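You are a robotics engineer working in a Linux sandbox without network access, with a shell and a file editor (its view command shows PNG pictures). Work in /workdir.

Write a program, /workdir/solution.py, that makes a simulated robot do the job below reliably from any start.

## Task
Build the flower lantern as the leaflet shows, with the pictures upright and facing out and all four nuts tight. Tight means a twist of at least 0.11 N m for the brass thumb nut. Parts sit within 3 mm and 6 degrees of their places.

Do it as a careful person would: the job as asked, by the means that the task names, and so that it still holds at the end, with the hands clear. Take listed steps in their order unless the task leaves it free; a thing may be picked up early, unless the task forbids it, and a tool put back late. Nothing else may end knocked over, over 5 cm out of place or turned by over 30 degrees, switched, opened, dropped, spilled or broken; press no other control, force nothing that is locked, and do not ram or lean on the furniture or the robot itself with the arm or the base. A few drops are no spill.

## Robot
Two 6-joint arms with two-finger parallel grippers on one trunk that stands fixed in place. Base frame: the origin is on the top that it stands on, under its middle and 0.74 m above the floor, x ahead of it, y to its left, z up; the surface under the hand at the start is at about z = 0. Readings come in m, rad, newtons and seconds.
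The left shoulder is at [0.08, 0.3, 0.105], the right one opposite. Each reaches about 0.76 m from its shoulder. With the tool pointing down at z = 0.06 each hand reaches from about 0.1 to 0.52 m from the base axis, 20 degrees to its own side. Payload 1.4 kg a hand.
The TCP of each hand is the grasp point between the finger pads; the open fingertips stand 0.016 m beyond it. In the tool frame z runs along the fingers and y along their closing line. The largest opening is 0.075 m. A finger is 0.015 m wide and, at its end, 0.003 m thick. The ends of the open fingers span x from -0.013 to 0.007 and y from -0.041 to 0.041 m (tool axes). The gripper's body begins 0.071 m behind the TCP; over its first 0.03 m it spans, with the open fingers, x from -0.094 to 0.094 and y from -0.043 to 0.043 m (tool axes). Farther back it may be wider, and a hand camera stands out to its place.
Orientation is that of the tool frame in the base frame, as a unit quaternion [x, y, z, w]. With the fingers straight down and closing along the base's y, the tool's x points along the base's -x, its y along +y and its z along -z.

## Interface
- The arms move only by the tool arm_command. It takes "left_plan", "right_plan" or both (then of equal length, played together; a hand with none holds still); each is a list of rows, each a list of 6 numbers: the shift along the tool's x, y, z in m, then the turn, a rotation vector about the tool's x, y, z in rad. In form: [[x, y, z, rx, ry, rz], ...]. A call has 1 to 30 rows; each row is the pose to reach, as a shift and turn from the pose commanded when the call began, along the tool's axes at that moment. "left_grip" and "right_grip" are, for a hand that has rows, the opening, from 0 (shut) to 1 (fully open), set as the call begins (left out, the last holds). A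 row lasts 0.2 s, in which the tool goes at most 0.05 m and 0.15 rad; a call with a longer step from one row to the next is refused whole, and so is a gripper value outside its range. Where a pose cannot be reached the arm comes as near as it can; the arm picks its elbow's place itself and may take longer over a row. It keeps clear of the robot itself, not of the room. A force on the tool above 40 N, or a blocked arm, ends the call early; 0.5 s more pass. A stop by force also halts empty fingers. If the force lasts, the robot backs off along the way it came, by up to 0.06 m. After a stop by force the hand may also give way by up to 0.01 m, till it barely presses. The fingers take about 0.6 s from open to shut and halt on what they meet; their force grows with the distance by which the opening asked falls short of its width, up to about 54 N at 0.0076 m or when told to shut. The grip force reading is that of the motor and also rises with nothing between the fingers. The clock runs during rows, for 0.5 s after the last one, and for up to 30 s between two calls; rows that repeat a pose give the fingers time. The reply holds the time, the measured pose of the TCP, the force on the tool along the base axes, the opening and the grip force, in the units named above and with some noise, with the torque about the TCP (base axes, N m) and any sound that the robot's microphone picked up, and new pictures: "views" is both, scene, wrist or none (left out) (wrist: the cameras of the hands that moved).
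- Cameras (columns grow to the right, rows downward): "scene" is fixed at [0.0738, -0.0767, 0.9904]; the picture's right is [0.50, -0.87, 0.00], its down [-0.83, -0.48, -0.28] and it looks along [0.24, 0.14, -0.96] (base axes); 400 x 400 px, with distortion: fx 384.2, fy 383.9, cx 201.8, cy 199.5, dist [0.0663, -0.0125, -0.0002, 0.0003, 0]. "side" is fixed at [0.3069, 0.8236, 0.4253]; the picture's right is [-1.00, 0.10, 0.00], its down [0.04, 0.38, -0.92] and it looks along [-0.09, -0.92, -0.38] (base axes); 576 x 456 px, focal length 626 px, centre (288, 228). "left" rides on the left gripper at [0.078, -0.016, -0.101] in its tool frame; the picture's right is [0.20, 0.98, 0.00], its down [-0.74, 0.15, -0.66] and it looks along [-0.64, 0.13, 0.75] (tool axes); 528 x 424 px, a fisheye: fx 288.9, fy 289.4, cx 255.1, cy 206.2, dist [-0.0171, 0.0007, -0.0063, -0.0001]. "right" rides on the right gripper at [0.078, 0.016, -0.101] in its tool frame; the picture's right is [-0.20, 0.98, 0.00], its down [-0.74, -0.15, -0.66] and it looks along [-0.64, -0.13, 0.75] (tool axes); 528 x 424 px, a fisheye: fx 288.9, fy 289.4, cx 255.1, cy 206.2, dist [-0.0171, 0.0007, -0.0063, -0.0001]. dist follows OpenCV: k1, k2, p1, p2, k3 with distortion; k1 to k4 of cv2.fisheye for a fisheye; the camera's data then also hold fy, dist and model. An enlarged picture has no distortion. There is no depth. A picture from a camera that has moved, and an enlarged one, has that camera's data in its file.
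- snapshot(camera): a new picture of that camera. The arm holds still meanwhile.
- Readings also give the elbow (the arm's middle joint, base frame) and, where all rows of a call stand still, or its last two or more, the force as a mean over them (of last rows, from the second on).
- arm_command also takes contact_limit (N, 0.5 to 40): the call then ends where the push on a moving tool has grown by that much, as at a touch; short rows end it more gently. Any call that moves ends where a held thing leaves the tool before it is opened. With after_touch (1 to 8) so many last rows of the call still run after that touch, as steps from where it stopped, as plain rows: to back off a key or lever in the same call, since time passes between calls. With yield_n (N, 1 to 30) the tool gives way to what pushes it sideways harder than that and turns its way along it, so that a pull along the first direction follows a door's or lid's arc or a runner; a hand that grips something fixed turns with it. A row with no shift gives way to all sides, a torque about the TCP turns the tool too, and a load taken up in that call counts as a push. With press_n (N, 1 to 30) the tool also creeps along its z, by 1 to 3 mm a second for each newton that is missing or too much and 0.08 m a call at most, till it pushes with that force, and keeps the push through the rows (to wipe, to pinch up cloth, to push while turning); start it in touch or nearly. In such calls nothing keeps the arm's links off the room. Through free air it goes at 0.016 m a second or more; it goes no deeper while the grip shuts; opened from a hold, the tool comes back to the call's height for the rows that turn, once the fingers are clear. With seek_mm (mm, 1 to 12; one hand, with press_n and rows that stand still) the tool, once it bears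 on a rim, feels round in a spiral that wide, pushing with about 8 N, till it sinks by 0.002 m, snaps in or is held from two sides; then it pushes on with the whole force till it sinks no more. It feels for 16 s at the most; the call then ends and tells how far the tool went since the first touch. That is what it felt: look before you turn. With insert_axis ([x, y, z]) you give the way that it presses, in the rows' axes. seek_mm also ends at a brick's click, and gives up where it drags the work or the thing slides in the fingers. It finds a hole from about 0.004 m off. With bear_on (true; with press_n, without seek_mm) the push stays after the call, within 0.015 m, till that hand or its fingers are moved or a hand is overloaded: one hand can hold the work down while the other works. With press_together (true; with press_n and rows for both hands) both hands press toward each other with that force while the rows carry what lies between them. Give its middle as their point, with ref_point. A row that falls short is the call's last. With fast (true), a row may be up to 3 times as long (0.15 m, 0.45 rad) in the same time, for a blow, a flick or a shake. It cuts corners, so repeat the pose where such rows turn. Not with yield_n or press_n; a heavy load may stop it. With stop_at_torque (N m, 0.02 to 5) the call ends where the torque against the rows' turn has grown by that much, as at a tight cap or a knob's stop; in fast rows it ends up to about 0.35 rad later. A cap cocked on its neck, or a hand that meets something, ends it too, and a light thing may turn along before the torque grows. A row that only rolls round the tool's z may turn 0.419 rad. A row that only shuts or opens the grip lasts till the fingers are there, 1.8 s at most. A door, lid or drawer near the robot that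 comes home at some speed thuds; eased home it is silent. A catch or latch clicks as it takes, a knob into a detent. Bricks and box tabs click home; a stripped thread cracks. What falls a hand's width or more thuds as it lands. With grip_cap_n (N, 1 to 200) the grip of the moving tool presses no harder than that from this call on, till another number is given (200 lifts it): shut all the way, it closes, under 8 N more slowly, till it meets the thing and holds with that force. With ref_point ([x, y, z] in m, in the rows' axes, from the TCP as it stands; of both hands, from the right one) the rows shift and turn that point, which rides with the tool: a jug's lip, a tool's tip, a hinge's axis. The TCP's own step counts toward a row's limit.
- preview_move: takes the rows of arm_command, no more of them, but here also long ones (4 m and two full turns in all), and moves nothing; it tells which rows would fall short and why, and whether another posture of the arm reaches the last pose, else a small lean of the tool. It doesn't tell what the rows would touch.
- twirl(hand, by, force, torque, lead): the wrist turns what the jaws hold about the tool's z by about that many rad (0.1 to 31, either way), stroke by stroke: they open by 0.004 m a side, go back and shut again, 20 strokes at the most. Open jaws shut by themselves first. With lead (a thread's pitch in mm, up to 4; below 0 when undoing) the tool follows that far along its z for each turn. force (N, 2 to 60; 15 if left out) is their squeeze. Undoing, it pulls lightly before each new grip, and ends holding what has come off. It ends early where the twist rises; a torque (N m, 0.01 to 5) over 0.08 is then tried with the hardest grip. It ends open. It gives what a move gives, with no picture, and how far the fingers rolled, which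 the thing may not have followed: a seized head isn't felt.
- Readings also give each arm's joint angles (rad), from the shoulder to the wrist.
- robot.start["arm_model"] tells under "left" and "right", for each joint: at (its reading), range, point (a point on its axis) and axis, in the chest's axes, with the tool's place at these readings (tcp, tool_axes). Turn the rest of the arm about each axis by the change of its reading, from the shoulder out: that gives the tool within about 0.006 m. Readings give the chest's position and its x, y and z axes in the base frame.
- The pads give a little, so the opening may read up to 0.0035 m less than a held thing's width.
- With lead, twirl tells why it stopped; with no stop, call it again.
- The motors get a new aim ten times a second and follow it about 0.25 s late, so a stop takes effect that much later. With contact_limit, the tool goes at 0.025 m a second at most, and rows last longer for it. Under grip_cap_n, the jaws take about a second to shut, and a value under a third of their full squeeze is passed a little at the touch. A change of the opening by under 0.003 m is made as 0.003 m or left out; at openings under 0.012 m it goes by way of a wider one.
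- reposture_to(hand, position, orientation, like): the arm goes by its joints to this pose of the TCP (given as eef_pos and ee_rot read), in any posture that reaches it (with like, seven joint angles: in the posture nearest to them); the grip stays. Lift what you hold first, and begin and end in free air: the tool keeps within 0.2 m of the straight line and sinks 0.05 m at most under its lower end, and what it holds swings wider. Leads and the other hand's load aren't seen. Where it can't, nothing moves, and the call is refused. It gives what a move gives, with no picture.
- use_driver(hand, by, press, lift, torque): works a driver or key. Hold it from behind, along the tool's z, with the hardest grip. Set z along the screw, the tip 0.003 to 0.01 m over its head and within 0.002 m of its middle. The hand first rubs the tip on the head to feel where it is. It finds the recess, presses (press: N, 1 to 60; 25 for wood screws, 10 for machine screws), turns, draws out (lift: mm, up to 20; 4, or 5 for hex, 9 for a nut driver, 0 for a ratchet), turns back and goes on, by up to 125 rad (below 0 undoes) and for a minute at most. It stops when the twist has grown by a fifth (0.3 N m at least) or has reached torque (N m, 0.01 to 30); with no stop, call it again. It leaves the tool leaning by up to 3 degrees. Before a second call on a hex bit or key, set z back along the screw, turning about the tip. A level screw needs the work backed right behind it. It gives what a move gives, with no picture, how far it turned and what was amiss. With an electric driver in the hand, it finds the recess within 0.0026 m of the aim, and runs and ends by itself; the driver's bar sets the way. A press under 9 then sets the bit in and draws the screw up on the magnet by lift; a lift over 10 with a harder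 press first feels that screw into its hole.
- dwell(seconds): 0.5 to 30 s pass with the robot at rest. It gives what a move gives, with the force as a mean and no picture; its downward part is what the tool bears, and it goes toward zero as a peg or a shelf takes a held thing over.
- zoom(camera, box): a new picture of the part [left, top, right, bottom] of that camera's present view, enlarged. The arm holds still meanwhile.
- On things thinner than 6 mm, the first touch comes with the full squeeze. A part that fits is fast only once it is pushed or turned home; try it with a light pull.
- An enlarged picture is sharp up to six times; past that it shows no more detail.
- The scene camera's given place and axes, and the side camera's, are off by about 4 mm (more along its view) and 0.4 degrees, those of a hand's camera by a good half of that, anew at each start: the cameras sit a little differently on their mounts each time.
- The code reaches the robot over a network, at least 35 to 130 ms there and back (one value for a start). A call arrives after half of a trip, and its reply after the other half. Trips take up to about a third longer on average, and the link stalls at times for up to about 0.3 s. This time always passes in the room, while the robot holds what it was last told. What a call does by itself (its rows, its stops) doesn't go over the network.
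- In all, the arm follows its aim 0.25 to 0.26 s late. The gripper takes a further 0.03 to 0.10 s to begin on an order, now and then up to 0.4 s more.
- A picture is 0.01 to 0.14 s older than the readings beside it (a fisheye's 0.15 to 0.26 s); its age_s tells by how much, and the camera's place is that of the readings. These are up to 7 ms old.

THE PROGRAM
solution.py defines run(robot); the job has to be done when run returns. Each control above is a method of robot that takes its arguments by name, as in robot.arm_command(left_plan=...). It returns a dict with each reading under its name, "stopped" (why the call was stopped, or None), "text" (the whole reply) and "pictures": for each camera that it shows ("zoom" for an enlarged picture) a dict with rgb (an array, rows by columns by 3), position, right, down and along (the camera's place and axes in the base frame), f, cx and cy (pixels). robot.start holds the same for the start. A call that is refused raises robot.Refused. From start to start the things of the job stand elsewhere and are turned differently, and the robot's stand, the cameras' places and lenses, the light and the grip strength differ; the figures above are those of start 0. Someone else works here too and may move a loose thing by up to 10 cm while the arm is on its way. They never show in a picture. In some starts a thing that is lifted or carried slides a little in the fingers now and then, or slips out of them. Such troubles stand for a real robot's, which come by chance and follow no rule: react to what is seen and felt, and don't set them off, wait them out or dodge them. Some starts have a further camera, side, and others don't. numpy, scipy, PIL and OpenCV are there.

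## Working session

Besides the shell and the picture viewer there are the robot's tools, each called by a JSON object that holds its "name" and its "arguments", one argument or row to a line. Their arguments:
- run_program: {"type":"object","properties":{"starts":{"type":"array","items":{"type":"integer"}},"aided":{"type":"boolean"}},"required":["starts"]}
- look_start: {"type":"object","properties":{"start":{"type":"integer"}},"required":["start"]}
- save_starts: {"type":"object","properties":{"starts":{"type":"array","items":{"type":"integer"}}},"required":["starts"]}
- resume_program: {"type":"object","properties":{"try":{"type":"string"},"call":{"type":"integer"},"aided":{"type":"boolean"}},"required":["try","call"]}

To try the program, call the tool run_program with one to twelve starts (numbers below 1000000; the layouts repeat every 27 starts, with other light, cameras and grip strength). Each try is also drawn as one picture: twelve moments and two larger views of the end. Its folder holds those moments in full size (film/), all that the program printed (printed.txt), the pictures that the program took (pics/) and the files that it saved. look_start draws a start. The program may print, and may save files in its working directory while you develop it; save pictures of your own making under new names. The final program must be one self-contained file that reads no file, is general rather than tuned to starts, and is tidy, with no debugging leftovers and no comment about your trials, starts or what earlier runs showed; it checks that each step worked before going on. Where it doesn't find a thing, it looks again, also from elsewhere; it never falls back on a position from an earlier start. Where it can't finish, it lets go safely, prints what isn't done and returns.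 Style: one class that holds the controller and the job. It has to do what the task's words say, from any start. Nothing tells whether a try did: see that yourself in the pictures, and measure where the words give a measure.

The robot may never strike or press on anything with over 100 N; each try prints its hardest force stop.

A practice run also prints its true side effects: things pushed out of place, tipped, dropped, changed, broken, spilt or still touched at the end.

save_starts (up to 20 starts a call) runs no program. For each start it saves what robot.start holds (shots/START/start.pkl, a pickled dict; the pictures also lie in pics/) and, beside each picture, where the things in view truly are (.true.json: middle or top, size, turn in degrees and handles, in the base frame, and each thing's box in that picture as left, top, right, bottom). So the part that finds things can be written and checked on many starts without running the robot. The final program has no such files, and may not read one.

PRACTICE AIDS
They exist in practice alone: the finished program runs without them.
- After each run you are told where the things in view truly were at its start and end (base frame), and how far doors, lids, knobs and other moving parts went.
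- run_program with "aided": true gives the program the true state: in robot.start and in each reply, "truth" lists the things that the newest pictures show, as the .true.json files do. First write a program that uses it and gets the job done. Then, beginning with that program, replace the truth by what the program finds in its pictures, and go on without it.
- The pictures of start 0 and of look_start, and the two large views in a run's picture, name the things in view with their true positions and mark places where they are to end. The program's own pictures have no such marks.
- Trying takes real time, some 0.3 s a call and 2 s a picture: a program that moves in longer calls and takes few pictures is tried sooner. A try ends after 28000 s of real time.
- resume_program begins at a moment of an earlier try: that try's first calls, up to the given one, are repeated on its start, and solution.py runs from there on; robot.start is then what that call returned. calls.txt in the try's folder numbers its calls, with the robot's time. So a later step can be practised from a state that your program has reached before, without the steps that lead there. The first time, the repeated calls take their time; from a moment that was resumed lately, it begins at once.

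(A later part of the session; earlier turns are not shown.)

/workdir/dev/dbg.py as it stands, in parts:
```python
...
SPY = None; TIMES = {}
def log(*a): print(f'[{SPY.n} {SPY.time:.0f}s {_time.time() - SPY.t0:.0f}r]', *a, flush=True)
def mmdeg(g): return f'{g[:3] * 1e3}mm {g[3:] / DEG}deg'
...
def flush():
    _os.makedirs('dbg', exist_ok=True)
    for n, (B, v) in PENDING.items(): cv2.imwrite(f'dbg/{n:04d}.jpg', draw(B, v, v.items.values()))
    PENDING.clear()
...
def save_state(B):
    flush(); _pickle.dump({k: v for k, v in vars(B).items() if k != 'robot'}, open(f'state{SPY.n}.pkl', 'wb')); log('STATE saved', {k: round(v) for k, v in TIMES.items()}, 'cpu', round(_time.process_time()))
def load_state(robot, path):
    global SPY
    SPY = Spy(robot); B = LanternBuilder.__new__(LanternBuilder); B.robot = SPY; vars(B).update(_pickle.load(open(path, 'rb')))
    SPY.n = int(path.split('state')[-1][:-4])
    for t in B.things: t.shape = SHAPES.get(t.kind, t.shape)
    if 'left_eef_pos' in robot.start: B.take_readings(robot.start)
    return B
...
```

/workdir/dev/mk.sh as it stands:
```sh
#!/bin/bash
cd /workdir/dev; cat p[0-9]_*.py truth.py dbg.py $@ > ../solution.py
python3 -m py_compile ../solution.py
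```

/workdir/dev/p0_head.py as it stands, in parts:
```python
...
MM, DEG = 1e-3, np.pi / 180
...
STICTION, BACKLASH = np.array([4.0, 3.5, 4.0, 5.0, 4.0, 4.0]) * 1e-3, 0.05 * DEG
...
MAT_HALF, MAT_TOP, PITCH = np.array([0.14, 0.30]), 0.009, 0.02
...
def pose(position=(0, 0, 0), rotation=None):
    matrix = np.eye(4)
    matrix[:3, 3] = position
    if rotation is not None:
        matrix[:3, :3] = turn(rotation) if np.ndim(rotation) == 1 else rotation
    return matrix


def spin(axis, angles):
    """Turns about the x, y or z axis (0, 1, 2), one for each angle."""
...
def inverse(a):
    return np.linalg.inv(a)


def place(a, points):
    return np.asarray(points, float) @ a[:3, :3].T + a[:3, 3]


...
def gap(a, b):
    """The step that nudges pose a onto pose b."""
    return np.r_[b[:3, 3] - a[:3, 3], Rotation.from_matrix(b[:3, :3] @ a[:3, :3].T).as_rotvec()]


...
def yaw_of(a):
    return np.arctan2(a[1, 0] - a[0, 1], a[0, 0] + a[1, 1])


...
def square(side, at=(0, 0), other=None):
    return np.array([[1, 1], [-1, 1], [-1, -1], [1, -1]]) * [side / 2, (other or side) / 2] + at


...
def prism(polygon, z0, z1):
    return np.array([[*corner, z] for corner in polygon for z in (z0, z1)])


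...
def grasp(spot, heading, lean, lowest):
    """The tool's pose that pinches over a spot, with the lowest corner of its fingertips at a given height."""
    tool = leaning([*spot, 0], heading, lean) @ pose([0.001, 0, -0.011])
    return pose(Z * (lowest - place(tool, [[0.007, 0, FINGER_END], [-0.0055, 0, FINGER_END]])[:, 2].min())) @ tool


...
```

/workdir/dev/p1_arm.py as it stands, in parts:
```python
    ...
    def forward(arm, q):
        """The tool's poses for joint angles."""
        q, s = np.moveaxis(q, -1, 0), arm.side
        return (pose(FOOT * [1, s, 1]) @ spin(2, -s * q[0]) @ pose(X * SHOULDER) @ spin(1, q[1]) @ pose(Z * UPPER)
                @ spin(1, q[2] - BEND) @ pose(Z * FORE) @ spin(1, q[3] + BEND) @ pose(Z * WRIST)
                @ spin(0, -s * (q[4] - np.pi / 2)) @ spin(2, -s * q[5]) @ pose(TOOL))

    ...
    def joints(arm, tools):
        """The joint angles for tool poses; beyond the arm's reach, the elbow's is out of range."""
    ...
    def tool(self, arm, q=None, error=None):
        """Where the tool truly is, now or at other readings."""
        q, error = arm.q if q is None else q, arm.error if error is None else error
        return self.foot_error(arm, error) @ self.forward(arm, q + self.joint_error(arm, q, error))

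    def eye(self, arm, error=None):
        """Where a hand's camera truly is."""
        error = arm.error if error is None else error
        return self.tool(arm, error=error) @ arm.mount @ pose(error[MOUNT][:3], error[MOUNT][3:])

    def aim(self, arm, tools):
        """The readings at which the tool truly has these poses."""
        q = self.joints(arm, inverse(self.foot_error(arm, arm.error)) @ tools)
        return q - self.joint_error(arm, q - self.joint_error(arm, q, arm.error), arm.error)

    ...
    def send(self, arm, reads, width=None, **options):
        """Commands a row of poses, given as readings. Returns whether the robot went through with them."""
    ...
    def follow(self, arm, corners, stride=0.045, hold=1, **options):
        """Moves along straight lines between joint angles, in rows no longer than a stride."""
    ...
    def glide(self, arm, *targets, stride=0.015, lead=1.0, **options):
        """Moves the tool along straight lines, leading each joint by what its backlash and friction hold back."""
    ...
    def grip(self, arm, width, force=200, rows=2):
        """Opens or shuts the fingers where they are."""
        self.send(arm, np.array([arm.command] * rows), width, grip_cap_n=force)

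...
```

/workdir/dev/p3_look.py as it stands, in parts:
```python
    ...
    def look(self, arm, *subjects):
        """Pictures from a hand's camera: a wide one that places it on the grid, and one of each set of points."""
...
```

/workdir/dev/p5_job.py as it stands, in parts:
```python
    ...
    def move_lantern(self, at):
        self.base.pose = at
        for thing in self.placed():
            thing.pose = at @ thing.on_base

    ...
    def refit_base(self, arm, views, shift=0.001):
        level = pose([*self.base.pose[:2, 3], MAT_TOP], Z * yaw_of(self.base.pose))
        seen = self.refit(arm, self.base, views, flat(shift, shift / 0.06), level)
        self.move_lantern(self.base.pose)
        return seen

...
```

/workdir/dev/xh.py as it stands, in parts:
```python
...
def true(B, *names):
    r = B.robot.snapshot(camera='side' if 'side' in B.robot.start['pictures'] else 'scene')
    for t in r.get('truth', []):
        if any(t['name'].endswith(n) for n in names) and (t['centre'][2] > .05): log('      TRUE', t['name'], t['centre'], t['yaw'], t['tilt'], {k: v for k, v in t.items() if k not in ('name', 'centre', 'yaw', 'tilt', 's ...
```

{"name": "resume_program", "arguments": {
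  "try": "017_start8",
  "call": 213,
  "aided": true
}}

```text
start 8: the program ran to its end; ended at 328 s after 45 calls; force stops 0; side effects: lantern nut1 is still touched; picture: runs/018_start8/film.png
truly, at the start (base frame, m): lantern base middle [0.367, -0.249, 0.077], turned -93.0 degrees; battery candle middle [0.36, -0.505, 0.04], turned 123.0 degrees; grooved corner post middle [0.271, -0.12, 0.06], turned -91.0 degrees; grooved corner post middle [0.335, -0.121, 0.06], turned -91.0 degrees; grooved corner post middle [0.399, -0.122, 0.06], turned -91.0 degrees; grooved corner post middle [0.463, -0.123, 0.06], turned -91.0 degrees; flower panel middle [0.275, -0.02, 0.056], turned -91.0 degrees; flower panel middle [0.339, -0.021, 0.056], turned -91.0 degrees; flower panel middle [0.403, -0.022, 0.056], turned -91.0 degrees; flower panel middle [0.467, -0.023, 0.056], turned -91.0 degrees; lantern top frame middle [0.453, -0.398, 0.022], turned -95.0 degrees; lantern roof middle [0.257, -0.57, 0.027], turned 24.0 degrees; brass thumb nut middle [0.477, -0.299, 0.016], turned -75.0 degrees; brass thumb nut middle [0.328, -0.435, 0.016], turned -109.0 degrees; brass thumb nut middle [0.285, -0.352, 0.016], turned 59.0 degrees; brass thumb nut middle [0.227, -0.447, 0.016], turned -155.0 degrees
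truly, at the end (base frame, m): lantern base middle [0.368, -0.245, 0.077], turned -94.0 degrees; battery candle middle [0.368, -0.245, 0.056], turned -172.0 degrees; grooved corner post middle [0.32, -0.287, 0.076], turned -94.0 degrees; grooved corner post middle [0.41, -0.294, 0.076], turned -94.0 degrees; grooved corner post middle [0.416, -0.203, 0.076], turned -94.0 degrees; grooved corner post middle [0.326, -0.197, 0.076], turned -94.0 degrees; flower panel middle [0.277, -0.02, 0.056], turned -91.0 degrees; flower panel middle [0.341, -0.021, 0.056], turned -91.0 degrees; flower panel middle [0.405, -0.022, 0.056], turned -91.0 degrees; flower panel middle [0.469, -0.023, 0.056], turned -91.0 degrees; lantern top frame middle [0.367, -0.245, 0.131], turned -94.0 degrees; lantern roof middle [0.257, -0.571, 0.027], turned 23.0 degrees; brass thumb nut middle [0.326, -0.197, 0.143], turned -7.0 degrees; brass thumb nut middle [0.328, -0.435, 0.016], turned -109.0 degrees; brass thumb nut middle [0.285, -0.352, 0.016], turned 59.0 degrees; brass thumb nut middle [0.227, -0.447, 0.016], turned -155.0 degrees
[0.326, -0.198, 0.145] 173.0 0 {}
[239 294s 177r] stroke 7 start off [ 2.33 -1.73 -0.24]mm [-0.24 -0.07 -0.59]deg end off [-1.63  4.54 -0.23]mm [ 0.95  0.67  0.88]deg F [-1.3 -0.4  0.1] T [ 0.05 -0.06  0.04] open 0.017 14.0
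[240 294s 178r]       TRUE lantern base [0.368, -0.246, 0.077] -94.0 0 {}
[240 294s 178r]       TRUE brass thumb nut [0.326, -0.198, 0.144] 43.0 0 {}
[242 300s 196r] stroke 8 start off [ 3.12 -0.83 -0.14]mm [-0.23 -0.24 -0.36]deg end off [-2.13  5.55 -1.26]mm [ 0.87  0.81  0.87]deg F [-0.2 -0.5  0.3] T [ 0.11 -0.03  0.04] open 0.0172 19.1
[243 300s 197r]       TRUE lantern base [0.368, -0.246, 0.077] -94.0 0 {}
[243 300s 197r]       TRUE brass thumb nut [0.326, -0.198, 0.144] -85.0 0 {}
[245 305s 216r] stroke 9 start off [ 2.53 -1.02 -1.04]mm [-0.17  0.03 -0.75]deg end off [-1.93  5.43 -1.13]mm [ 1.09  0.75  0.89]deg F [-0.4  1.   0.2] T [ 0.07  0.03  0.09] open 0.0173 19.9
[246 305s 217r]       TRUE lantern base [0.368, -0.246, 0.077] -94.0 0 {}
[246 305s 217r]       TRUE brass thumb nut [0.326, -0.198, 0.144] 147.0 0 {}
[248 311s 233r] stroke 10 start off [ 1.92 -1.23 -0.42]mm [-0.14 -0.31 -0.52]deg end off [-2.42  5.33 -0.63]mm [ 0.97  0.67  0.66]deg F [-0.3  1.6  0. ] T [-0.04  0.02  0.  ] open 0.0172 14.7
[249 311s 234r]       TRUE lantern base [0.367, -0.246, 0.077] -94.0 0 {}
[249 311s 234r]       TRUE brass thumb nut [0.325, -0.198, 0.144] 20.0 0 {}
[251 317s 248r] stroke 11 start off [ 2.74 -2.03 -0.32]mm [-0.08 -0.02 -0.99]deg end off [-3.13  6.01 -0.11]mm [ 1.5   0.99  0.91]deg F [ 2.4  3.4  2. ] T [-0.1   0.08  0.08] open 0.0164 11.5
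[252 317s 249r]       TRUE lantern base [0.368, -0.246, 0.077] -94.0 0 {}
[252 317s 249r]       TRUE brass thumb nut [0.326, -0.198, 0.143] -102.0 0 {}
[254 322s 272r] stroke 12 start off [ 3.23 -1.05 -0.11]mm [ 0.1  -0.36 -0.61]deg end off [-2.01  6.01 -0.92]mm [ 1.25  0.82  0.56]deg F [ 1.4  0.9  0.9] T [ 0.    0.09  0.07] open 0.0164 13.4
[255 322s 273r]       TRUE lantern base [0.368, -0.245, 0.077] -94.0 0 {}
[255 322s 273r]       TRUE brass thumb nut [0.326, -0.197, 0.143] 126.0 0 {}
[257 328s 296r] stroke 13 start off [ 2.83 -1.73 -0.43]mm [-0.23 -0.22 -0.77]deg end off [-2.75  6.63 -0.31]mm [ 1.34  0.8   0.9 ]deg F [ 2.8  3.6  1.2] T [-0.05  0.09  0.01] open 0.0166 14.3
[258 328s 297r]       TRUE lantern base [0.368, -0.245, 0.077] -94.0 0 {}
[258 328s 297r]       TRUE brass thumb nut [0.326, -0.197, 0.143] -7.0 0 {}
[258 328s 297r] STATE saved {'arm_command': 286, 'snapshot': 11} cpu 1
```

```bash
cd /workdir; cut -c1-230 runs/018_start8/printed.txt | sed 's/  */ /g'
```

```text
[214 240s 6r] turned [-0.1 0.2 -1.4] [-0.03 -0.02 0.01]
[215 240s 7r] TRUE lantern base [0.367, -0.249, 0.077] -93.0 0 {}
[215 240s 7r] TRUE brass thumb nut [0.324, -0.201, 0.147] -7.0 0 {}
[218 252s 39r] stroke 0 start off [ 1.25 -2.5 -0.1 ]mm [-0.26 0.13 -0.89]deg end off [-1.54 3.03 -0.39]mm [ 0.13 0.3 0.96]deg F [-3.2 0.1 -0.6] T [ 0. -0.04 0.03] open 0.0169 13.8
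[219 252s 40r] TRUE lantern base [0.367, -0.248, 0.077] -93.0 0 {}
[219 252s 40r] TRUE brass thumb nut [0.325, -0.2, 0.146] -137.0 0 {}
[221 262s 71r] stroke 1 start off [ 2.35 -2.71 -0.64]mm [-0. -0.11 -0.75]deg end off [-2.36 4.22 -0.01]mm [ 0.29 0.51 1.21]deg F [-2.1 -1.5 -0.4] T [ 0.05 -0.03 0.05] open 0.0172 15.1
[222 262s 72r] TRUE lantern base [0.367, -0.247, 0.077] -94.0 0 {}
[222 262s 72r] TRUE brass thumb nut [0.325, -0.2, 0.146] 94.0 0 {}
[224 267s 88r] stroke 2 start off [ 2.32 -1.5 0.46]mm [ 0.11 -0.34 -0.85]deg end off [-1.89 3.14 -0.66]mm [ 0.71 0.61 0.65]deg F [-2.7 1.1 -0.4] T [-0.01 0. 0.04] open 0.0173 19.5
[225 267s 88r] TRUE lantern base [0.367, -0.247, 0.077] -94.0 0 {}
[225 267s 88r] TRUE brass thumb nut [0.325, -0.199, 0.146] -34.0 0 {}
[227 273s 106r] stroke 3 start off [ 1.85 -2.35 -0.54]mm [-0.01 0.03 -0.5 ]deg end off [-1.79 3.64 -0.61]mm [ 0.68 0.98 0.74]deg F [ 0. 0.9 -0.3] T [ 0.05 -0.05 0. ] open 0.0172 19.5
[228 273s 107r] TRUE lantern base [0.367, -0.247, 0.077] -94.0 0 {}
[228 273s 107r] TRUE brass thumb nut [0.325, -0.199, 0.146] -162.0 0 {}
[230 278s 127r] stroke 4 start off [ 2.12 -1.71 -0.15]mm [-0.32 -0.15 -0.6 ]deg end off [-2.09 4.23 -0.67]mm [ 0.78 0.83 0.5 ]deg F [-0.6 0. 0.8] T [ 0.08 0.01 0.08] open 0.0163 10.6
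[231 278s 127r] TRUE lantern base [0.367, -0.247, 0.077] -94.0 0 {}
[231 278s 127r] TRUE brass thumb nut [0.325, -0.199, 0.145] 78.0 0 {}
[233 284s 141r] stroke 5 start off [ 2.52 -1.02 0.07]mm [ 0.02 -0.29 -0.61]deg end off [-2.12 4.75 -0.38]mm [ 0.77 0.84 0.75]deg F [-0.4 0.8 0.5] T [ 0.09 -0.04 0.06] open 0.0164 10.6
[234 284s 141r] TRUE lantern base [0.367, -0.246, 0.077] -94.0 0 {}
[234 284s 141r] TRUE brass thumb nut [0.326, -0.198, 0.145] -55.0 0 {}
[236 289s 158r] stroke 6 start off [ 2.22 -1.23 0.38]mm [ 0.02 -0.29 -0.61]deg end off [-1.84 4.84 0.39]mm [ 1.03 0.53 0.89]deg F [ 2.7 3.3 1.5] T [-0.05 0.04 0.1 ] open 0.0166 13.9
[237 289s 159r] TRUE lantern base [0.368, -0.246, 0.077] -94.0 0 {}
[237 289s 159r] TRUE brass thumb nut [0.326, -0.198, 0.145] 173.0 0 {}
[239 294s 177r] stroke 7 start off [ 2.33 -1.73 -0.24]mm [-0.24 -0.07 -0.59]deg end off [-1.63 4.54 -0.23]mm [ 0.95 0.67 0.88]deg F [-1.3 -0.4 0.1] T [ 0.05 -0.06 0.04] open 0.017 14.0
[240 294s 178r] TRUE lantern base [0.368, -0.246, 0.077] -94.0 0 {}
[240 294s 178r] TRUE brass thumb nut [0.326, -0.198, 0.144] 43.0 0 {}
[242 300s 196r] stroke 8 start off [ 3.12 -0.83 -0.14]mm [-0.23 -0.24 -0.36]deg end off [-2.13 5.55 -1.26]mm [ 0.87 0.81 0.87]deg F [-0.2 -0.5 0.3] T [ 0.11 -0.03 0.04] open 0.0172 19.1
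[243 300s 197r] TRUE lantern base [0.368, -0.246, 0.077] -94.0 0 {}
[243 300s 197r] TRUE brass thumb nut [0.326, -0.198, 0.144] -85.0 0 {}
[245 305s 216r] stroke 9 start off [ 2.53 -1.02 -1.04]mm [-0.17 0.03 -0.75]deg end off [-1.93 5.43 -1.13]mm [ 1.09 0.75 0.89]deg F [-0.4 1. 0.2] T [ 0.07 0.03 0.09] open 0.0173 19.9
[246 305s 217r] TRUE lantern base [0.368, -0.246, 0.077] -94.0 0 {}
[246 305s 217r] TRUE brass thumb nut [0.326, -0.198, 0.144] 147.0 0 {}
[248 311s 233r] stroke 10 start off [ 1.92 -1.23 -0.42]mm [-0.14 -0.31 -0.52]deg end off [-2.42 5.33 -0.63]mm [ 0.97 0.67 0.66]deg F [-0.3 1.6 0. ] T [-0.04 0.02 0. ] open 0.0172 14.7
[249 311s 234r] TRUE lantern base [0.367, -0.246, 0.077] -94.0 0 {}
[249 311s 234r] TRUE brass thumb nut [0.325, -0.198, 0.144] 20.0 0 {}
[251 317s 248r] stroke 11 start off [ 2.74 -2.03 -0.32]mm [-0.08 -0.02 -0.99]deg end off [-3.13 6.01 -0.11]mm [ 1.5 0.99 0.91]deg F [ 2.4 3.4 2. ] T [-0.1 0.08 0.08] open 0.0164 11.5
[252 317s 249r] TRUE lantern base [0.368, -0.246, 0.077] -94.0 0 {}
[252 317s 249r] TRUE brass thumb nut [0.326, -0.198, 0.143] -102.0 0 {}
[254 322s 272r] stroke 12 start off [ 3.23 -1.05 -0.11]mm [ 0.1 -0.36 -0.61]deg end off [-2.01 6.01 -0.92]mm [ 1.25 0.82 0.56]deg F [ 1.4 0.9 0.9] T [ 0. 0.09 0.07] open 0.0164 13.4
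[255 322s 273r] TRUE lantern base [0.368, -0.245, 0.077] -94.0 0 {}
[255 322s 273r] TRUE brass thumb nut [0.326, -0.197, 0.143] 126.0 0 {}
[257 328s 296r] stroke 13 start off [ 2.83 -1.73 -0.43]mm [-0.23 -0.22 -0.77]deg end off [-2.75 6.63 -0.31]mm [ 1.34 0.8 0.9 ]deg F [ 2.8 3.6 1.2] T [-0.05 0.09 0.01] open 0.0166 14.3
[258 328s 297r] TRUE lantern base [0.368, -0.245, 0.077] -94.0 0 {}
[258 328s 297r] TRUE brass thumb nut [0.326, -0.197, 0.143] -7.0 0 {}
[258 328s 297r] STATE saved {'arm_command': 286, 'snapshot': 11} cpu 1
```

```bash
cd /workdir/dev; cat > x6.py <<'E'
def run(robot):
    global VERBOSE
    VERBOSE = 1
    B = load_state(robot, '/workdir/runs/018_start8/state258.pkl')
    arm = B.arms['right']; nut = next(t for t in B.things if t.state == 'held')
    def T(n=4):
        r = [B.robot.dwell(seconds=.5) for _ in range(1)][-1]
        return np.array(r['right_torque'])
    try:
        B.grip(arm, .027)
        views = B.look(arm, place(B.base.pose, prism(square(.13), .1, .135))); B.refit_base(arm, views, .004)
        goal = B.base.pose @ B.nut_seat; axis = pose(goal[:3, 3]); log(goal[:3, 3] * 1e3)
        def tools(a): return axis @ spin(2, np.array(a) * DEG) @ grasp((0, 0), 0, 8 * DEG, .0045)
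        def stroke(a, width, hold, **k):
            q = B.aim(arm, tools(a)); way = np.tanh(np.diff(np.r_[[arm.q], q], axis=0) / .01)
            B.send(arm, B.forward(arm, np.r_[[B.joints(arm, arm.command)] * hold, q + arm.bias + way * STICTION]), width, **k)
            log('  off', mmdeg(gap(tools(a)[-1], B.tool(arm))), 'F', arm.force, 'T', arm.torque, 'open', arm.opening, SPY.last['right_finger_force'])
        for k in range(6):
            stroke(np.linspace(-35, 95, 7)[1:], .027, 1, fast=True)
            stroke(np.linspace(95, -35, 7)[1:], .0145, 1, fast=True, stop_at_torque=.15)
            true(B, 'nut', 'base')
            if B.stopped: break
        save_state(B)
    finally: flush()
E
./mk.sh xh.py x6.py
```

```text
(no output)
```

{"name": "resume_program", "arguments": {
  "try": "018_start8",
  "call": 258,
  "aided": true
}}

```text
start 8: the program ran to its end; ended at 350 s after 15 calls; force stops 0; side effects: lantern nut1 is still touched; picture: runs/019_start8/film.png
truly, at the start (base frame, m): lantern base middle [0.367, -0.249, 0.077], turned -93.0 degrees; battery candle middle [0.36, -0.505, 0.04], turned 123.0 degrees; grooved corner post middle [0.271, -0.12, 0.06], turned -91.0 degrees; grooved corner post middle [0.335, -0.121, 0.06], turned -91.0 degrees; grooved corner post middle [0.399, -0.122, 0.06], turned -91.0 degrees; grooved corner post middle [0.463, -0.123, 0.06], turned -91.0 degrees; flower panel middle [0.275, -0.02, 0.056], turned -91.0 degrees; flower panel middle [0.339, -0.021, 0.056], turned -91.0 degrees; flower panel middle [0.403, -0.022, 0.056], turned -91.0 degrees; flower panel middle [0.467, -0.023, 0.056], turned -91.0 degrees; lantern top frame middle [0.453, -0.398, 0.022], turned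 -95.0 degrees; lantern roof middle [0.257, -0.57, 0.027], turned 24.0 degrees; brass thumb nut middle [0.477, -0.299, 0.016], turned -75.0 degrees; brass thumb nut middle [0.328, -0.435, 0.016], turned -109.0 degrees; brass thumb nut middle [0.285, -0.352, 0.016], turned 59.0 degrees; brass thumb nut middle [0.227, -0.447, 0.016], turned -155.0 degrees
truly, at the end (base frame, m): lantern base middle [0.367, -0.244, 0.077], turned -94.0 degrees; battery candle middle [0.368, -0.244, 0.056], turned -172.0 degrees; grooved corner post middle [0.319, -0.287, 0.076], turned -94.0 degrees; grooved corner post middle [0.409, -0.293, 0.076], turned -94.0 degrees; grooved corner post middle [0.415, -0.202, 0.076], turned -94.0 degrees; grooved corner post middle [0.325, -0.196, 0.076], turned -94.0 degrees; flower panel middle [0.277, -0.02, 0.056], turned -91.0 degrees; flower panel middle [0.341, -0.021, 0.056], turned -91.0 degrees; flower panel middle [0.405, -0.022, 0.056], turned -91.0 degrees; flower panel middle [0.469, -0.023, 0.056], turned -91.0 degrees; lantern top frame middle [0.366, -0.245, 0.131], turned -94.0 degrees; lantern roof middle [0.257, -0.571, 0.027], turned 23.0 degrees; brass thumb nut middle [0.325, -0.197, 0.142], turned 11.0 degrees; brass thumb nut middle [0.328, -0.435, 0.016], turned -109.0 degrees; brass thumb nut middle [0.285, -0.352, 0.016], turned 59.0 degrees; brass thumb nut middle [0.227, -0.447, 0.016], turned -155.0 degrees
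[261 329s 6r] [ 326.2  -197.11  134.9 ]
[262 332s 8r]   off [ 0.45 -0.53 -0.84]mm [-0.08  0.27 -0.28]deg F [ 0.9 -0.6  0.5] T [-0.01 -0.02 -0.05] open 0.0267 0.1
[263 334s 27r]   off [-0.53  0.65 -0.83]mm [-0.29  0.16  0.12]deg F [-2.6 -1.   0.5] T [ 0.   -0.07  0.07] open 0.0168 14.2
[264 334s 28r]       TRUE lantern base [0.368, -0.245, 0.077] -94.0 0 {}
[264 334s 28r]       TRUE brass thumb nut [0.326, -0.197, 0.142] -138.0 0 {}
[265 337s 32r]   off [ 0.36 -0.17 -0.29]mm [-0.06 -0.09 -0.02]deg F [-1.3 -1.3 -1.8] T [ 0.05 -0.04 -0.04] open 0.0268 0.0
[266 339s 43r]   off [-1.03  0.45 -0.49]mm [-0.09  0.12  0.48]deg F [-1.1 -1.1 -0.1] T [ 0.11 -0.05  0.08] open 0.017 14.8
[267 339s 44r]       TRUE lantern base [0.367, -0.244, 0.077] -94.0 0 {}
[267 339s 44r]       TRUE brass thumb nut [0.325, -0.197, 0.142] 92.0 0 {}
[268 342s 47r]   off [ 0.79 -0.85 -0.48]mm [ 0.08  0.09 -0.01]deg F [ 1.   0.   0.9] T [-0.02  0.   -0.03] open 0.027 0.1
[269 345s 61r]   off [-0.87  0.66 -0.4 ]mm [-0.26  0.06  0.83]deg F [ 0.6  0.   2. ] T [ 0.08 -0.03  0.11] open 0.0172 16.2
[270 345s 61r]       TRUE lantern base [0.367, -0.244, 0.077] -94.0 0 {}
[270 345s 61r]       TRUE brass thumb nut [0.325, -0.196, 0.142] 12.0 0 {}
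[271 347s 65r]   off [-0.03 -0.24 -0.89]mm [ 0.07  0.27 -0.33]deg F [ 0.7  0.1  0.1] T [-0.02 -0.04 -0.05] open 0.0272 0.0
[272 350s 77r] STOPPED arm_command stopped in row 7 (right hand): the torque grew by the amount asked; the commanded pose is now the measured one
[272 350s 77r]    TEXT stopped in row 7 (right hand): the torque grew by the amount asked; the commanded pose is now the measured one
[272 350s 77r]   off [-0.26  0.13 -0.55]mm [-0.17 -0.03 14.21]deg F [-1.3  0.7 -0.1] T [-0.02 -0.06  0.02] open 0.0168 14.7
[273 350s 77r]       TRUE lantern base [0.367, -0.244, 0.077] -94.0 0 {}
[273 350s 77r]       TRUE brass thumb nut [0.325, -0.197, 0.142] 11.0 0 {}
[273 350s 77r] STATE saved {'arm_command': 72, 'zoom': 2, 'snapshot': 3} cpu 1
```

```bash
cd /workdir/dev; cat > x6.py <<'E'
def run(robot):
    global VERBOSE
    VERBOSE = 1
    B = load_state(robot, '/workdir/runs/019_start8/state273.pkl')
    arm = B.arms['right']; nut = next(t for t in B.things if t.state == 'held')
    try:
        B.grip(arm, .027)
        views = B.look(arm, place(B.base.pose, prism(square(.13), .1, .135))); B.refit_base(arm, views, .004)
        goal = B.base.pose @ B.nut_seat; axis = pose(goal[:3, 3]); log(goal[:3, 3] * 1e3)
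        def tools(a): return axis @ spin(2, np.array(a) * DEG) @ grasp((0, 0), 0, 8 * DEG, .0045)
        def stroke(a, width, hold, **k):
            q = B.aim(arm, tools(a)); way = np.tanh(np.diff(np.r_[[arm.q], q], axis=0) / .01)
            B.send(arm, B.forward(arm, np.r_[[B.joints(arm, arm.command)] * hold, q + arm.bias + way * STICTION]), width, **k)
            log('  to', a[-1], 'off', mmdeg(gap(tools(a)[-1], B.tool(arm))), 'F', arm.force, 'T', arm.torque, 'open', arm.opening, SPY.last['right_finger_force'])
        stroke(np.linspace(-20, 95, 7)[1:], .027, 1, fast=True)
        stroke([90, 85], .027, 1); stroke([80], .027, 1)
        stroke([80], 0, 4)
        for a in range(76, 20, -5):
            stroke([a + 2, a], 0, 1)
            r = B.robot.snapshot(camera='scene')['truth']; log('        ', [(t['name'][-4:], t['yaw'], t['centre']) for t in r if t['centre'][2] > .05 and t['name'][-4:] in (' nut', 'base')])
        B.grip(arm, .027); true(B, 'nut', 'base')
        save_state(B)
    finally: flush()
E
./mk.sh xh.py x6.py
```

```text
(no output)
```

{"name": "resume_program", "arguments": {
  "try": "019_start8",
  "call": 273,
  "aided": true
}}

```text
start 8: the program ran to its end; ended at 375 s after 33 calls; force stops 0; side effects: none; picture: runs/020_start8/film.png
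truly, at the start (base frame, m): lantern base middle [0.367, -0.249, 0.077], turned -93.0 degrees; battery candle middle [0.36, -0.505, 0.04], turned 123.0 degrees; grooved corner post middle [0.271, -0.12, 0.06], turned -91.0 degrees; grooved corner post middle [0.335, -0.121, 0.06], turned -91.0 degrees; grooved corner post middle [0.399, -0.122, 0.06], turned -91.0 degrees; grooved corner post middle [0.463, -0.123, 0.06], turned -91.0 degrees; flower panel middle [0.275, -0.02, 0.056], turned -91.0 degrees; flower panel middle [0.339, -0.021, 0.056], turned -91.0 degrees; flower panel middle [0.403, -0.022, 0.056], turned -91.0 degrees; flower panel middle [0.467, -0.023, 0.056], turned -91.0 degrees; lantern top frame middle [0.453, -0.398, 0.022], turned -95.0 degrees; lantern roof middle [0.257, -0.57, 0.027], turned 24.0 degrees; brass thumb nut middle [0.477, -0.299, 0.016], turned -75.0 degrees; brass thumb nut middle [0.328, -0.435, 0.016], turned -109.0 degrees; brass thumb nut middle [0.285, -0.352, 0.016], turned 59.0 degrees; brass thumb nut middle [0.227, -0.447, 0.016], turned -155.0 degrees
truly, at the end (base frame, m): lantern base middle [0.323, -0.26, 0.077], turned -135.0 degrees; battery candle middle [0.324, -0.261, 0.056], turned 147.0 degrees; grooved corner post middle [0.26, -0.26, 0.076], turned -135.0 degrees; grooved corner post middle [0.323, -0.325, 0.076], turned -135.0 degrees; grooved corner post middle [0.388, -0.261, 0.076], turned -135.0 degrees; grooved corner post middle [0.324, -0.196, 0.076], turned -136.0 degrees; flower panel middle [0.277, -0.02, 0.056], turned -91.0 degrees; flower panel middle [0.341, -0.021, 0.056], turned -91.0 degrees; flower panel middle [0.405, -0.022, 0.056], turned -91.0 degrees; flower panel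 middle [0.469, -0.023, 0.056], turned -91.0 degrees; lantern top frame middle [0.323, -0.26, 0.131], turned -136.0 degrees; lantern roof middle [0.257, -0.571, 0.027], turned 23.0 degrees; brass thumb nut middle [0.324, -0.197, 0.142], turned -44.0 degrees; brass thumb nut middle [0.328, -0.435, 0.016], turned -109.0 degrees; brass thumb nut middle [0.285, -0.352, 0.016], turned 59.0 degrees; brass thumb nut middle [0.227, -0.447, 0.016], turned -155.0 degrees
6  0.16  0.16] open 0.0156 50.1
[286 362s 39r]          [('base', -99.0, [0.361, -0.248, 0.077]), (' nut', 0.0, [0.324, -0.196, 0.142])]
[287 363s 45r]   to 61 off [ 0.45  0.36  0.54]mm [-0.02 -0.25  1.41]deg F [ 0.8  0.4  0.5] T [ 0.04  0.18  0.15] open 0.0156 50.0
[288 363s 45r]          [('base', -102.0, [0.36, -0.25, 0.077]), (' nut', -4.0, [0.325, -0.196, 0.142])]
[289 364s 51r]   to 56 off [-0.01  0.62  0.72]mm [-0.02 -0.22  1.56]deg F [ 0.7  0.8 -0.4] T [-0.06 -0.11  0.16] open 0.0156 50.0
[290 364s 52r]          [('base', -105.0, [0.356, -0.251, 0.077]), (' nut', -9.0, [0.325, -0.196, 0.142])]
[291 366s 58r]   to 51 off [ 0.36  0.34  0.62]mm [ 0.13 -0.22  1.62]deg F [ 0.   0.6 -0.8] T [-0.05 -0.04  0.11] open 0.0156 49.9
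[292 366s 58r]          [('base', -109.0, [0.353, -0.253, 0.077]), (' nut', -14.0, [0.325, -0.196, 0.142])]
[293 367s 64r]   to 46 off [ 0.81  0.54  0.69]mm [-0.03 -0.17  2.09]deg F [ 0.1 -0.9  0.8] T [ 0.16  0.03  0.21] open 0.0156 49.5
[294 367s 65r]          [('base', -112.0, [0.35, -0.255, 0.077]), (' nut', -18.0, [0.325, -0.196, 0.142])]
[295 368s 70r]   to 41 off [ 0.56 -0.61  0.79]mm [-0.02 -0.14  0.87]deg F [-0.5  1.  -0.2] T [-0.1  -0.05  0.07] open 0.0156 49.5
[296 368s 71r]          [('base', -117.0, [0.344, -0.258, 0.077]), (' nut', -24.0, [0.325, -0.197, 0.142])]
[297 369s 76r]   to 36 off [ 0.4  -0.39  0.79]mm [-0.11 -0.19  1.27]deg F [-0.3  0.6  0.7] T [ 0.17 -0.01  0.11] open 0.0156 50.1
[298 369s 77r]          [('base', -122.0, [0.34, -0.259, 0.077]), (' nut', -29.0, [0.325, -0.197, 0.142])]
[299 371s 83r]   to 31 off [ 0.53 -0.62  0.79]mm [-0.11 -0.21  1.98]deg F [ 1.   0.6 -0.1] T [ 0.09  0.    0.18] open 0.0157 50.3
[300 371s 83r]          [('base', -125.0, [0.336, -0.26, 0.077]), (' nut', -33.0, [0.325, -0.197, 0.142])]
[301 372s 89r]   to 26 off [ 0.28 -0.47  0.42]mm [-0.23 -0.18  1.19]deg F [ 0.8 -1.3  0.6] T [ 0.23  0.04  0.1 ] open 0.0157 50.3
[302 372s 90r]          [('base', -131.0, [0.329, -0.261, 0.077]), (' nut', -39.0, [0.325, -0.197, 0.142])]
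[303 373s 95r]   to 21 off [-0.41  0.08  0.66]mm [-0.2  -0.09  1.33]deg F [ 0.1 -0.2 -0.3] T [ 0.15  0.03  0.12] open 0.0157 49.8
[304 373s 96r]          [('base', -135.0, [0.323, -0.26, 0.077]), (' nut', -44.0, [0.324, -0.197, 0.142])]
[306 374s 99r]       TRUE lantern base [0.323, -0.26, 0.077] -135.0 0 {}
[306 374s 99r]       TRUE brass thumb nut [0.324, -0.197, 0.142] -44.0 0 {}
[306 374s 99r] STATE saved {'arm_command': 87, 'zoom': 2, 'snapshot': 10} cpu 1
```

```bash
cd /workdir; cut -c1-230 runs/020_start8/printed.txt | sed 's/  */ /g' | head -24
```

```text
[276 351s 5r] [ 325.01 -196.52 134.95]
[277 354s 7r] to 95.0 off [-0.03 -1.56 -0.46]mm [-0.27 0.39 -0.16]deg F [-1.3 -1.1 -0.9] T [-0.01 -0.01 -0.04] open 0.0267 0.0
[278 355s 8r] to 85 off [-1.11 -0.72 -0.32]mm [-0.17 0.13 0.2 ]deg F [-0.9 0.9 -0.7] T [-0.01 -0.01 0.01] open 0.0267 0.1
[279 356s 9r] to 80 off [ 0.36 -0.17 0.23]mm [-0.01 -0.22 0.27]deg F [-3.7 0. -2.9] T [ 0.01 0. -0.01] open 0.0267 0.1
[280 358s 18r] to 80 off [ 0.31 0.14 0.63]mm [ 0. -0.09 0.04]deg F [-2.2 0.4 -0.4] T [-0.02 -0.02 -0.11] open 0.0157 49.8
[281 359s 24r] to 76 off [ 0.3 0.33 0.66]mm [ 0.05 -0.2 1.67]deg F [ 2. 1.3 1.1] T [ 0.02 0.05 0.11] open 0.0156 50.2
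[282 359s 25r] [('base', -94.0, [0.367, -0.244, 0.077]), (' nut', 10.0, [0.325, -0.197, 0.142])]
[283 360s 31r] to 71 off [-0.37 0.33 0.59]mm [ 0. -0.12 1.44]deg F [-0.8 -0.1 -0.2] T [-0.06 0.03 0.12] open 0.0156 50.3
[284 360s 32r] [('base', -96.0, [0.364, -0.246, 0.077]), (' nut', 5.0, [0.324, -0.196, 0.142])]
[285 362s 38r] to 66 off [-0.38 0.59 0.65]mm [-0.14 -0.26 1.19]deg F [ 1.5 0.5 0.7] T [ 0.06 0.16 0.16] open 0.0156 50.1
[286 362s 39r] [('base', -99.0, [0.361, -0.248, 0.077]), (' nut', 0.0, [0.324, -0.196, 0.142])]
[287 363s 45r] to 61 off [ 0.45 0.36 0.54]mm [-0.02 -0.25 1.41]deg F [ 0.8 0.4 0.5] T [ 0.04 0.18 0.15] open 0.0156 50.0
[288 363s 45r] [('base', -102.0, [0.36, -0.25, 0.077]), (' nut', -4.0, [0.325, -0.196, 0.142])]
[289 364s 51r] to 56 off [-0.01 0.62 0.72]mm [-0.02 -0.22 1.56]deg F [ 0.7 0.8 -0.4] T [-0.06 -0.11 0.16] open 0.0156 50.0
[290 364s 52r] [('base', -105.0, [0.356, -0.251, 0.077]), (' nut', -9.0, [0.325, -0.196, 0.142])]
[291 366s 58r] to 51 off [ 0.36 0.34 0.62]mm [ 0.13 -0.22 1.62]deg F [ 0. 0.6 -0.8] T [-0.05 -0.04 0.11] open 0.0156 49.9
[292 366s 58r] [('base', -109.0, [0.353, -0.253, 0.077]), (' nut', -14.0, [0.325, -0.196, 0.142])]
[293 367s 64r] to 46 off [ 0.81 0.54 0.69]mm [-0.03 -0.17 2.09]deg F [ 0.1 -0.9 0.8] T [ 0.16 0.03 0.21] open 0.0156 49.5
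[294 367s 65r] [('base', -112.0, [0.35, -0.255, 0.077]), (' nut', -18.0, [0.325, -0.196, 0.142])]
[295 368s 70r] to 41 off [ 0.56 -0.61 0.79]mm [-0.02 -0.14 0.87]deg F [-0.5 1. -0.2] T [-0.1 -0.05 0.07] open 0.0156 49.5
[296 368s 71r] [('base', -117.0, [0.344, -0.258, 0.077]), (' nut', -24.0, [0.325, -0.197, 0.142])]
[297 369s 76r] to 36 off [ 0.4 -0.39 0.79]mm [-0.11 -0.19 1.27]deg F [-0.3 0.6 0.7] T [ 0.17 -0.01 0.11] open 0.0156 50.1
[298 369s 77r] [('base', -122.0, [0.34, -0.259, 0.077]), (' nut', -29.0, [0.325, -0.197, 0.142])]
[299 371s 83r] to 31 off [ 0.53 -0.62 0.79]mm [-0.11 -0.21 1.98]deg F [ 1. 0.6 -0.1] T [ 0.09 0. 0.18] open 0.0157 50.3
```

```bash
cd /workdir/dev; cat > x6.py <<'E'
def run(robot):
    global VERBOSE
    VERBOSE = 1
    B = load_state(robot, '/workdir/runs/020_start8/state306.pkl')
    arm = B.arms['right']; nut = next(t for t in B.things if t.state == 'held')
    def jac(q): return np.array([gap(B.forward(arm, q), B.forward(arm, q + s)) for s in 1e-5 * np.eye(6)]).T / 1e-5
    S = []
    def rec(tag):
        dq = B.joints(arm, arm.command) - arm.q; tau = -jac(arm.q).T @ np.r_[arm.force, arm.torque]; S.append((dq, tau))
        log(tag, 'dq', dq * 1e3, 'tau', tau, 'F', arm.force, 'T', arm.torque)
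    try:
        B.move_lantern(pose([.323, -.26, MAT_TOP], Z * (yaw_of(B.base.pose) - 41 * DEG)))
        views = B.look(arm, place(B.base.pose, prism(square(.13), .1, .135))); B.refit_base(arm, views, .003)
        goal = B.base.pose @ B.nut_seat; axis = pose(goal[:3, 3]); log(goal[:3, 3] * 1e3)
        def tools(a): return axis @ spin(2, np.array(a) * DEG) @ grasp((0, 0), 0, 8 * DEG, .0045)
        B.glide(arm, *tools([40, 60, 65])); B.glide(arm, tools(60)); rec('free'); save_state(B)
        B.grip(arm, 0, rows=3); rec('shut')
        q0 = arm.q.copy(); J = jac(q0)
        for P in (4, 8, 12):
            dq = (J.T @ np.r_[0, 0, -P, 0, 0, 0]) / [80, 80, 80, 10, 10, 10]
            B.follow(arm, [q0 + dq], hold=1); rec(f'P{P}'); log('    moved', mmdeg(gap(B.forward(arm, q0), arm.read)))
        for j, d in ((0, .008), (0, -.008), (4, .03), (4, -.03), (5, .03), (5, -.02)):
            B.follow(arm, [q0 + dq + np.eye(6)[j] * d], hold=1); rec(f'j{j}'); log('    moved', mmdeg(gap(B.forward(arm, q0), arm.read)))
        dq, tau = np.array(S).transpose(1, 0, 2); log('Kp', (dq * tau).sum(0) / (dq * dq).sum(0))
        true(B, 'nut', 'base')
    finally: flush()
E
./mk.sh xh.py x6.py
```

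```text
(no output)
```

{"name": "resume_program", "arguments": {
  "try": "020_start8",
  "call": 306,
  "aided": true
}}

```text
start 8: the program ran to its end; ended at 389 s after 15 calls; force stops 0; side effects: lantern nut1 is still touched; picture: runs/021_start8/film.png
truly, at the start (base frame, m): lantern base middle [0.367, -0.249, 0.077], turned -93.0 degrees; battery candle middle [0.36, -0.505, 0.04], turned 123.0 degrees; grooved corner post middle [0.271, -0.12, 0.06], turned -91.0 degrees; grooved corner post middle [0.335, -0.121, 0.06], turned -91.0 degrees; grooved corner post middle [0.399, -0.122, 0.06], turned -91.0 degrees; grooved corner post middle [0.463, -0.123, 0.06], turned -91.0 degrees; flower panel middle [0.275, -0.02, 0.056], turned -91.0 degrees; flower panel middle [0.339, -0.021, 0.056], turned -91.0 degrees; flower panel middle [0.403, -0.022, 0.056], turned -91.0 degrees; flower panel middle [0.467, -0.023, 0.056], turned -91.0 degrees; lantern top frame middle [0.453, -0.398, 0.022], turned -95.0 degrees; lantern roof middle [0.257, -0.57, 0.027], turned 24.0 degrees; brass thumb nut middle [0.477, -0.299, 0.016], turned -75.0 degrees; brass thumb nut middle [0.328, -0.435, 0.016], turned -109.0 degrees; brass thumb nut middle [0.285, -0.352, 0.016], turned 59.0 degrees; brass thumb nut middle [0.227, -0.447, 0.016], turned -155.0 degrees
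truly, at the end (base frame, m): lantern base middle [0.324, -0.26, 0.077], turned -136.0 degrees; battery candle middle [0.325, -0.261, 0.056], turned 146.0 degrees; grooved corner post middle [0.26, -0.259, 0.076], turned -136.0 degrees; grooved corner post middle [0.323, -0.325, 0.076], turned -136.0 degrees; grooved corner post middle [0.388, -0.261, 0.076], turned -136.0 degrees; grooved corner post middle [0.326, -0.196, 0.076], turned -136.0 degrees; flower panel middle [0.277, -0.02, 0.056], turned -91.0 degrees; flower panel middle [0.341, -0.021, 0.056], turned -91.0 degrees; flower panel middle [0.405, -0.022, 0.056], turned -91.0 degrees; flower panel middle [0.469, -0.023, 0.056], turned -91.0 degrees; lantern top frame middle [0.323, -0.26, 0.131], turned -136.0 degrees; lantern roof middle [0.257, -0.571, 0.027], turned 23.0 degrees; brass thumb nut middle [0.325, -0.197, 0.142], turned -45.0 degrees; brass thumb nut middle [0.328, -0.435, 0.016], turned -109.0 degrees; brass thumb nut middle [0.285, -0.352, 0.016], turned 59.0 degrees; brass thumb nut middle [0.227, -0.447, 0.016], turned -155.0 degrees
9  134.99]
[310 379s 5r] free dq [-3.58  0.91 -2.13  0.79 -0.94  2.25] tau [-0.01 -0.34 -1.08 -0.72  0.05 -0.06] F [-2.8 -1.1 -1.8] T [ 0.    0.01  0.03]
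[310 379s 5r] STATE saved {'zoom': 1, 'arm_command': 3} cpu 1
[311 380s 9r] shut dq [-4.11  1.74 -1.64 -1.09  2.96  1.56] tau [ 0.04 -0.13 -0.25 -0.22  0.04  0.04] F [-0.3 -0.5 -0.2] T [ 0.04  0.13  0.06]
[312 381s 13r] P4 dq [-2.43 11.24 11.51 -3.99 -4.43  2.04] tau [-0.17  1.04  0.73 -0.17 -0.    0.02] F [-0.9  0.1  3.5] T [ 0.   -0.07  0.05]
[312 381s 13r]     moved [-0.2  0.9 -0.7]mm [ 0.03  0.14  0.26]deg
[313 382s 16r] P8 dq [ -0.8   24.48  22.82  -7.5  -10.38   1.97] tau [-0.18  1.95  1.87  0.04 -0.02  0.05] F [ 0.3  0.6  7.4] T [ 0.01  0.01  0.05]
[313 382s 16r]     moved [ 0.   0.5 -0.9]mm [ 0.03  0.15  0.17]deg
[314 383s 20r] P12 dq [ -1.04  36.04  35.98 -13.43 -14.8    1.74] tau [-0.05  2.69  2.18 -0.28 -0.13 -0.02] F [-0.9 -0.2  9.7] T [ 0.01 -0.06  0.01]
[314 383s 20r]     moved [-0.2  0.8 -1.1]mm [ 0.07  0.31  0.18]deg
[315 384s 23r] j0 dq [  3.31  35.49  37.38 -14.19 -14.94   2.55] tau [-0.1   3.02  2.56 -0.24 -0.09  0.01] F [-0.6  0.  11.1] T [ 0.04 -0.01  0.04]
[315 384s 23r]     moved [-0.4  1.8 -0.9]mm [ 0.06  0.29  0.43]deg
[316 385s 26r] j0 dq [ -8.18  35.47  37.81 -14.77 -14.72   2.6 ] tau [-0.39  2.52  2.04 -0.29  0.07 -0.05] F [-1.3  0.9  9.2] T [-0.01 -0.03  0.02]
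[316 385s 26r]     moved [ 0.   0.6 -0.8]mm [ 0.07  0.31  0.18]deg
[317 386s 30r] j4 dq [ -1.8   36.13  36.86 -13.86  11.22   2.83] tau [-0.37  2.94  2.55 -0.16  0.08  0.03] F [-0.7  0.8 10.8] T [ 0.08 -0.01  0.08]
[317 386s 30r]     moved [ 0.1  0.4 -0.8]mm [-0.13  0.18  0.26]deg
[318 387s 33r] j4 dq [ -0.69  37.12  35.49 -12.89 -40.34   6.3 ] tau [ 0.2   2.69  2.46 -0.09 -0.31  0.11] F [ 0.6 -0.8 10.2] T [-0.02  0.02  0.08]
[318 387s 33r]     moved [-0.3  1.3 -1. ]mm [ 0.32  0.32  0.44]deg
[319 388s 37r] j5 dq [  1.19  36.96  35.67 -12.73 -10.38  32.03] tau [ 0.1   2.7   2.31 -0.23 -0.19  0.17] F [ 0.  -1.  10.1] T [ 0.08  0.05  0.17]
[319 388s 37r]     moved [-0.2  0.9 -1. ]mm [ 0.33  0.34  0.09]deg
[320 389s 40r] j5 dq [ -1.51  35.79  36.89 -15.49 -10.07   0.04] tau [-0.23  3.2   2.65 -0.3  -0.09  0.01] F [-1.   0.3 11.7] T [-0.02 -0.04  0.05]
[320 389s 40r]     moved [-0.1  1.2 -1. ]mm [ 0.23  0.37  1.27]deg
[320 389s 40r] Kp [ 35.37  78.26  66.46  15.53   6.76   5.72]
[321 389s 41r]       TRUE lantern base [0.324, -0.26, 0.077] -136.0 0 {}
[321 389s 41r]       TRUE brass thumb nut [0.325, -0.197, 0.142] -45.0 0 {}
```

```bash
cd /workdir; cut -c1-230 runs/021_start8/printed.txt | sed 's/  */ /g' | head -14
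```

```text
[308 0s 2r] [ 324.06 -196.59 134.99]
[310 379s 5r] free dq [-3.58 0.91 -2.13 0.79 -0.94 2.25] tau [-0.01 -0.34 -1.08 -0.72 0.05 -0.06] F [-2.8 -1.1 -1.8] T [ 0. 0.01 0.03]
[310 379s 5r] STATE saved {'zoom': 1, 'arm_command': 3} cpu 1
[311 380s 9r] shut dq [-4.11 1.74 -1.64 -1.09 2.96 1.56] tau [ 0.04 -0.13 -0.25 -0.22 0.04 0.04] F [-0.3 -0.5 -0.2] T [ 0.04 0.13 0.06]
[312 381s 13r] P4 dq [-2.43 11.24 11.51 -3.99 -4.43 2.04] tau [-0.17 1.04 0.73 -0.17 -0. 0.02] F [-0.9 0.1 3.5] T [ 0. -0.07 0.05]
[312 381s 13r] moved [-0.2 0.9 -0.7]mm [ 0.03 0.14 0.26]deg
[313 382s 16r] P8 dq [ -0.8 24.48 22.82 -7.5 -10.38 1.97] tau [-0.18 1.95 1.87 0.04 -0.02 0.05] F [ 0.3 0.6 7.4] T [ 0.01 0.01 0.05]
[313 382s 16r] moved [ 0. 0.5 -0.9]mm [ 0.03 0.15 0.17]deg
[314 383s 20r] P12 dq [ -1.04 36.04 35.98 -13.43 -14.8 1.74] tau [-0.05 2.69 2.18 -0.28 -0.13 -0.02] F [-0.9 -0.2 9.7] T [ 0.01 -0.06 0.01]
[314 383s 20r] moved [-0.2 0.8 -1.1]mm [ 0.07 0.31 0.18]deg
[315 384s 23r] j0 dq [ 3.31 35.49 37.38 -14.19 -14.94 2.55] tau [-0.1 3.02 2.56 -0.24 -0.09 0.01] F [-0.6 0. 11.1] T [ 0.04 -0.01 0.04]
[315 384s 23r] moved [-0.4 1.8 -0.9]mm [ 0.06 0.29 0.43]deg
[316 385s 26r] j0 dq [ -8.18 35.47 37.81 -14.77 -14.72 2.6 ] tau [-0.39 2.52 2.04 -0.29 0.07 -0.05] F [-1.3 0.9 9.2] T [-0.01 -0.03 0.02]
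[316 385s 26r] moved [ 0. 0.6 -0.8]mm [ 0.07 0.31 0.18]deg
```

```bash
cd /workdir/dev; cat > x6.py <<'E'
def run(robot):
    global VERBOSE
    VERBOSE = 1
    B = load_state(robot, '/workdir/runs/021_start8/state310.pkl')
    arm = B.arms['right']; nut = next(t for t in B.things if t.state == 'held')
    def jac(q): return np.array([gap(B.forward(arm, q), B.forward(arm, q + s)) for s in 1e-5 * np.eye(6)]).T / 1e-5
    KP = np.array([80, 80, 75, 12, 7, 5])
    try:
        goal = B.base.pose @ B.nut_seat; axis = pose(goal[:3, 3]); log(goal[:3, 3] * 1e3)
        B.grip(arm, 0, rows=3); t0 = B.tool(arm); axis = pose(place(t0, [-.001, 0, .011]))
        for a in range(0, 100, 7):
            target = axis @ spin(2, -a * DEG) @ inverse(axis) @ t0; q = B.aim(arm, target)
            B.follow(arm, [q + jac(q).T @ np.r_[0, 0, -12, 0, 0, 0] / KP], hold=1)
            r = B.robot.snapshot(camera='scene')['truth']
            log(a, mmdeg(gap(target, B.tool(arm))), 'lagT', round(5 * (B.joints(arm, arm.command) - arm.q)[5], 3), 'F', arm.force, 'T', arm.torque[2], [(t['yaw']) for t in r if t['centre'][2] > .05 and t['name'][-4:] in (' nut', 'base')])
    finally: flush()
E
./mk.sh xh.py x6.py
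```

```text
(no output)
```

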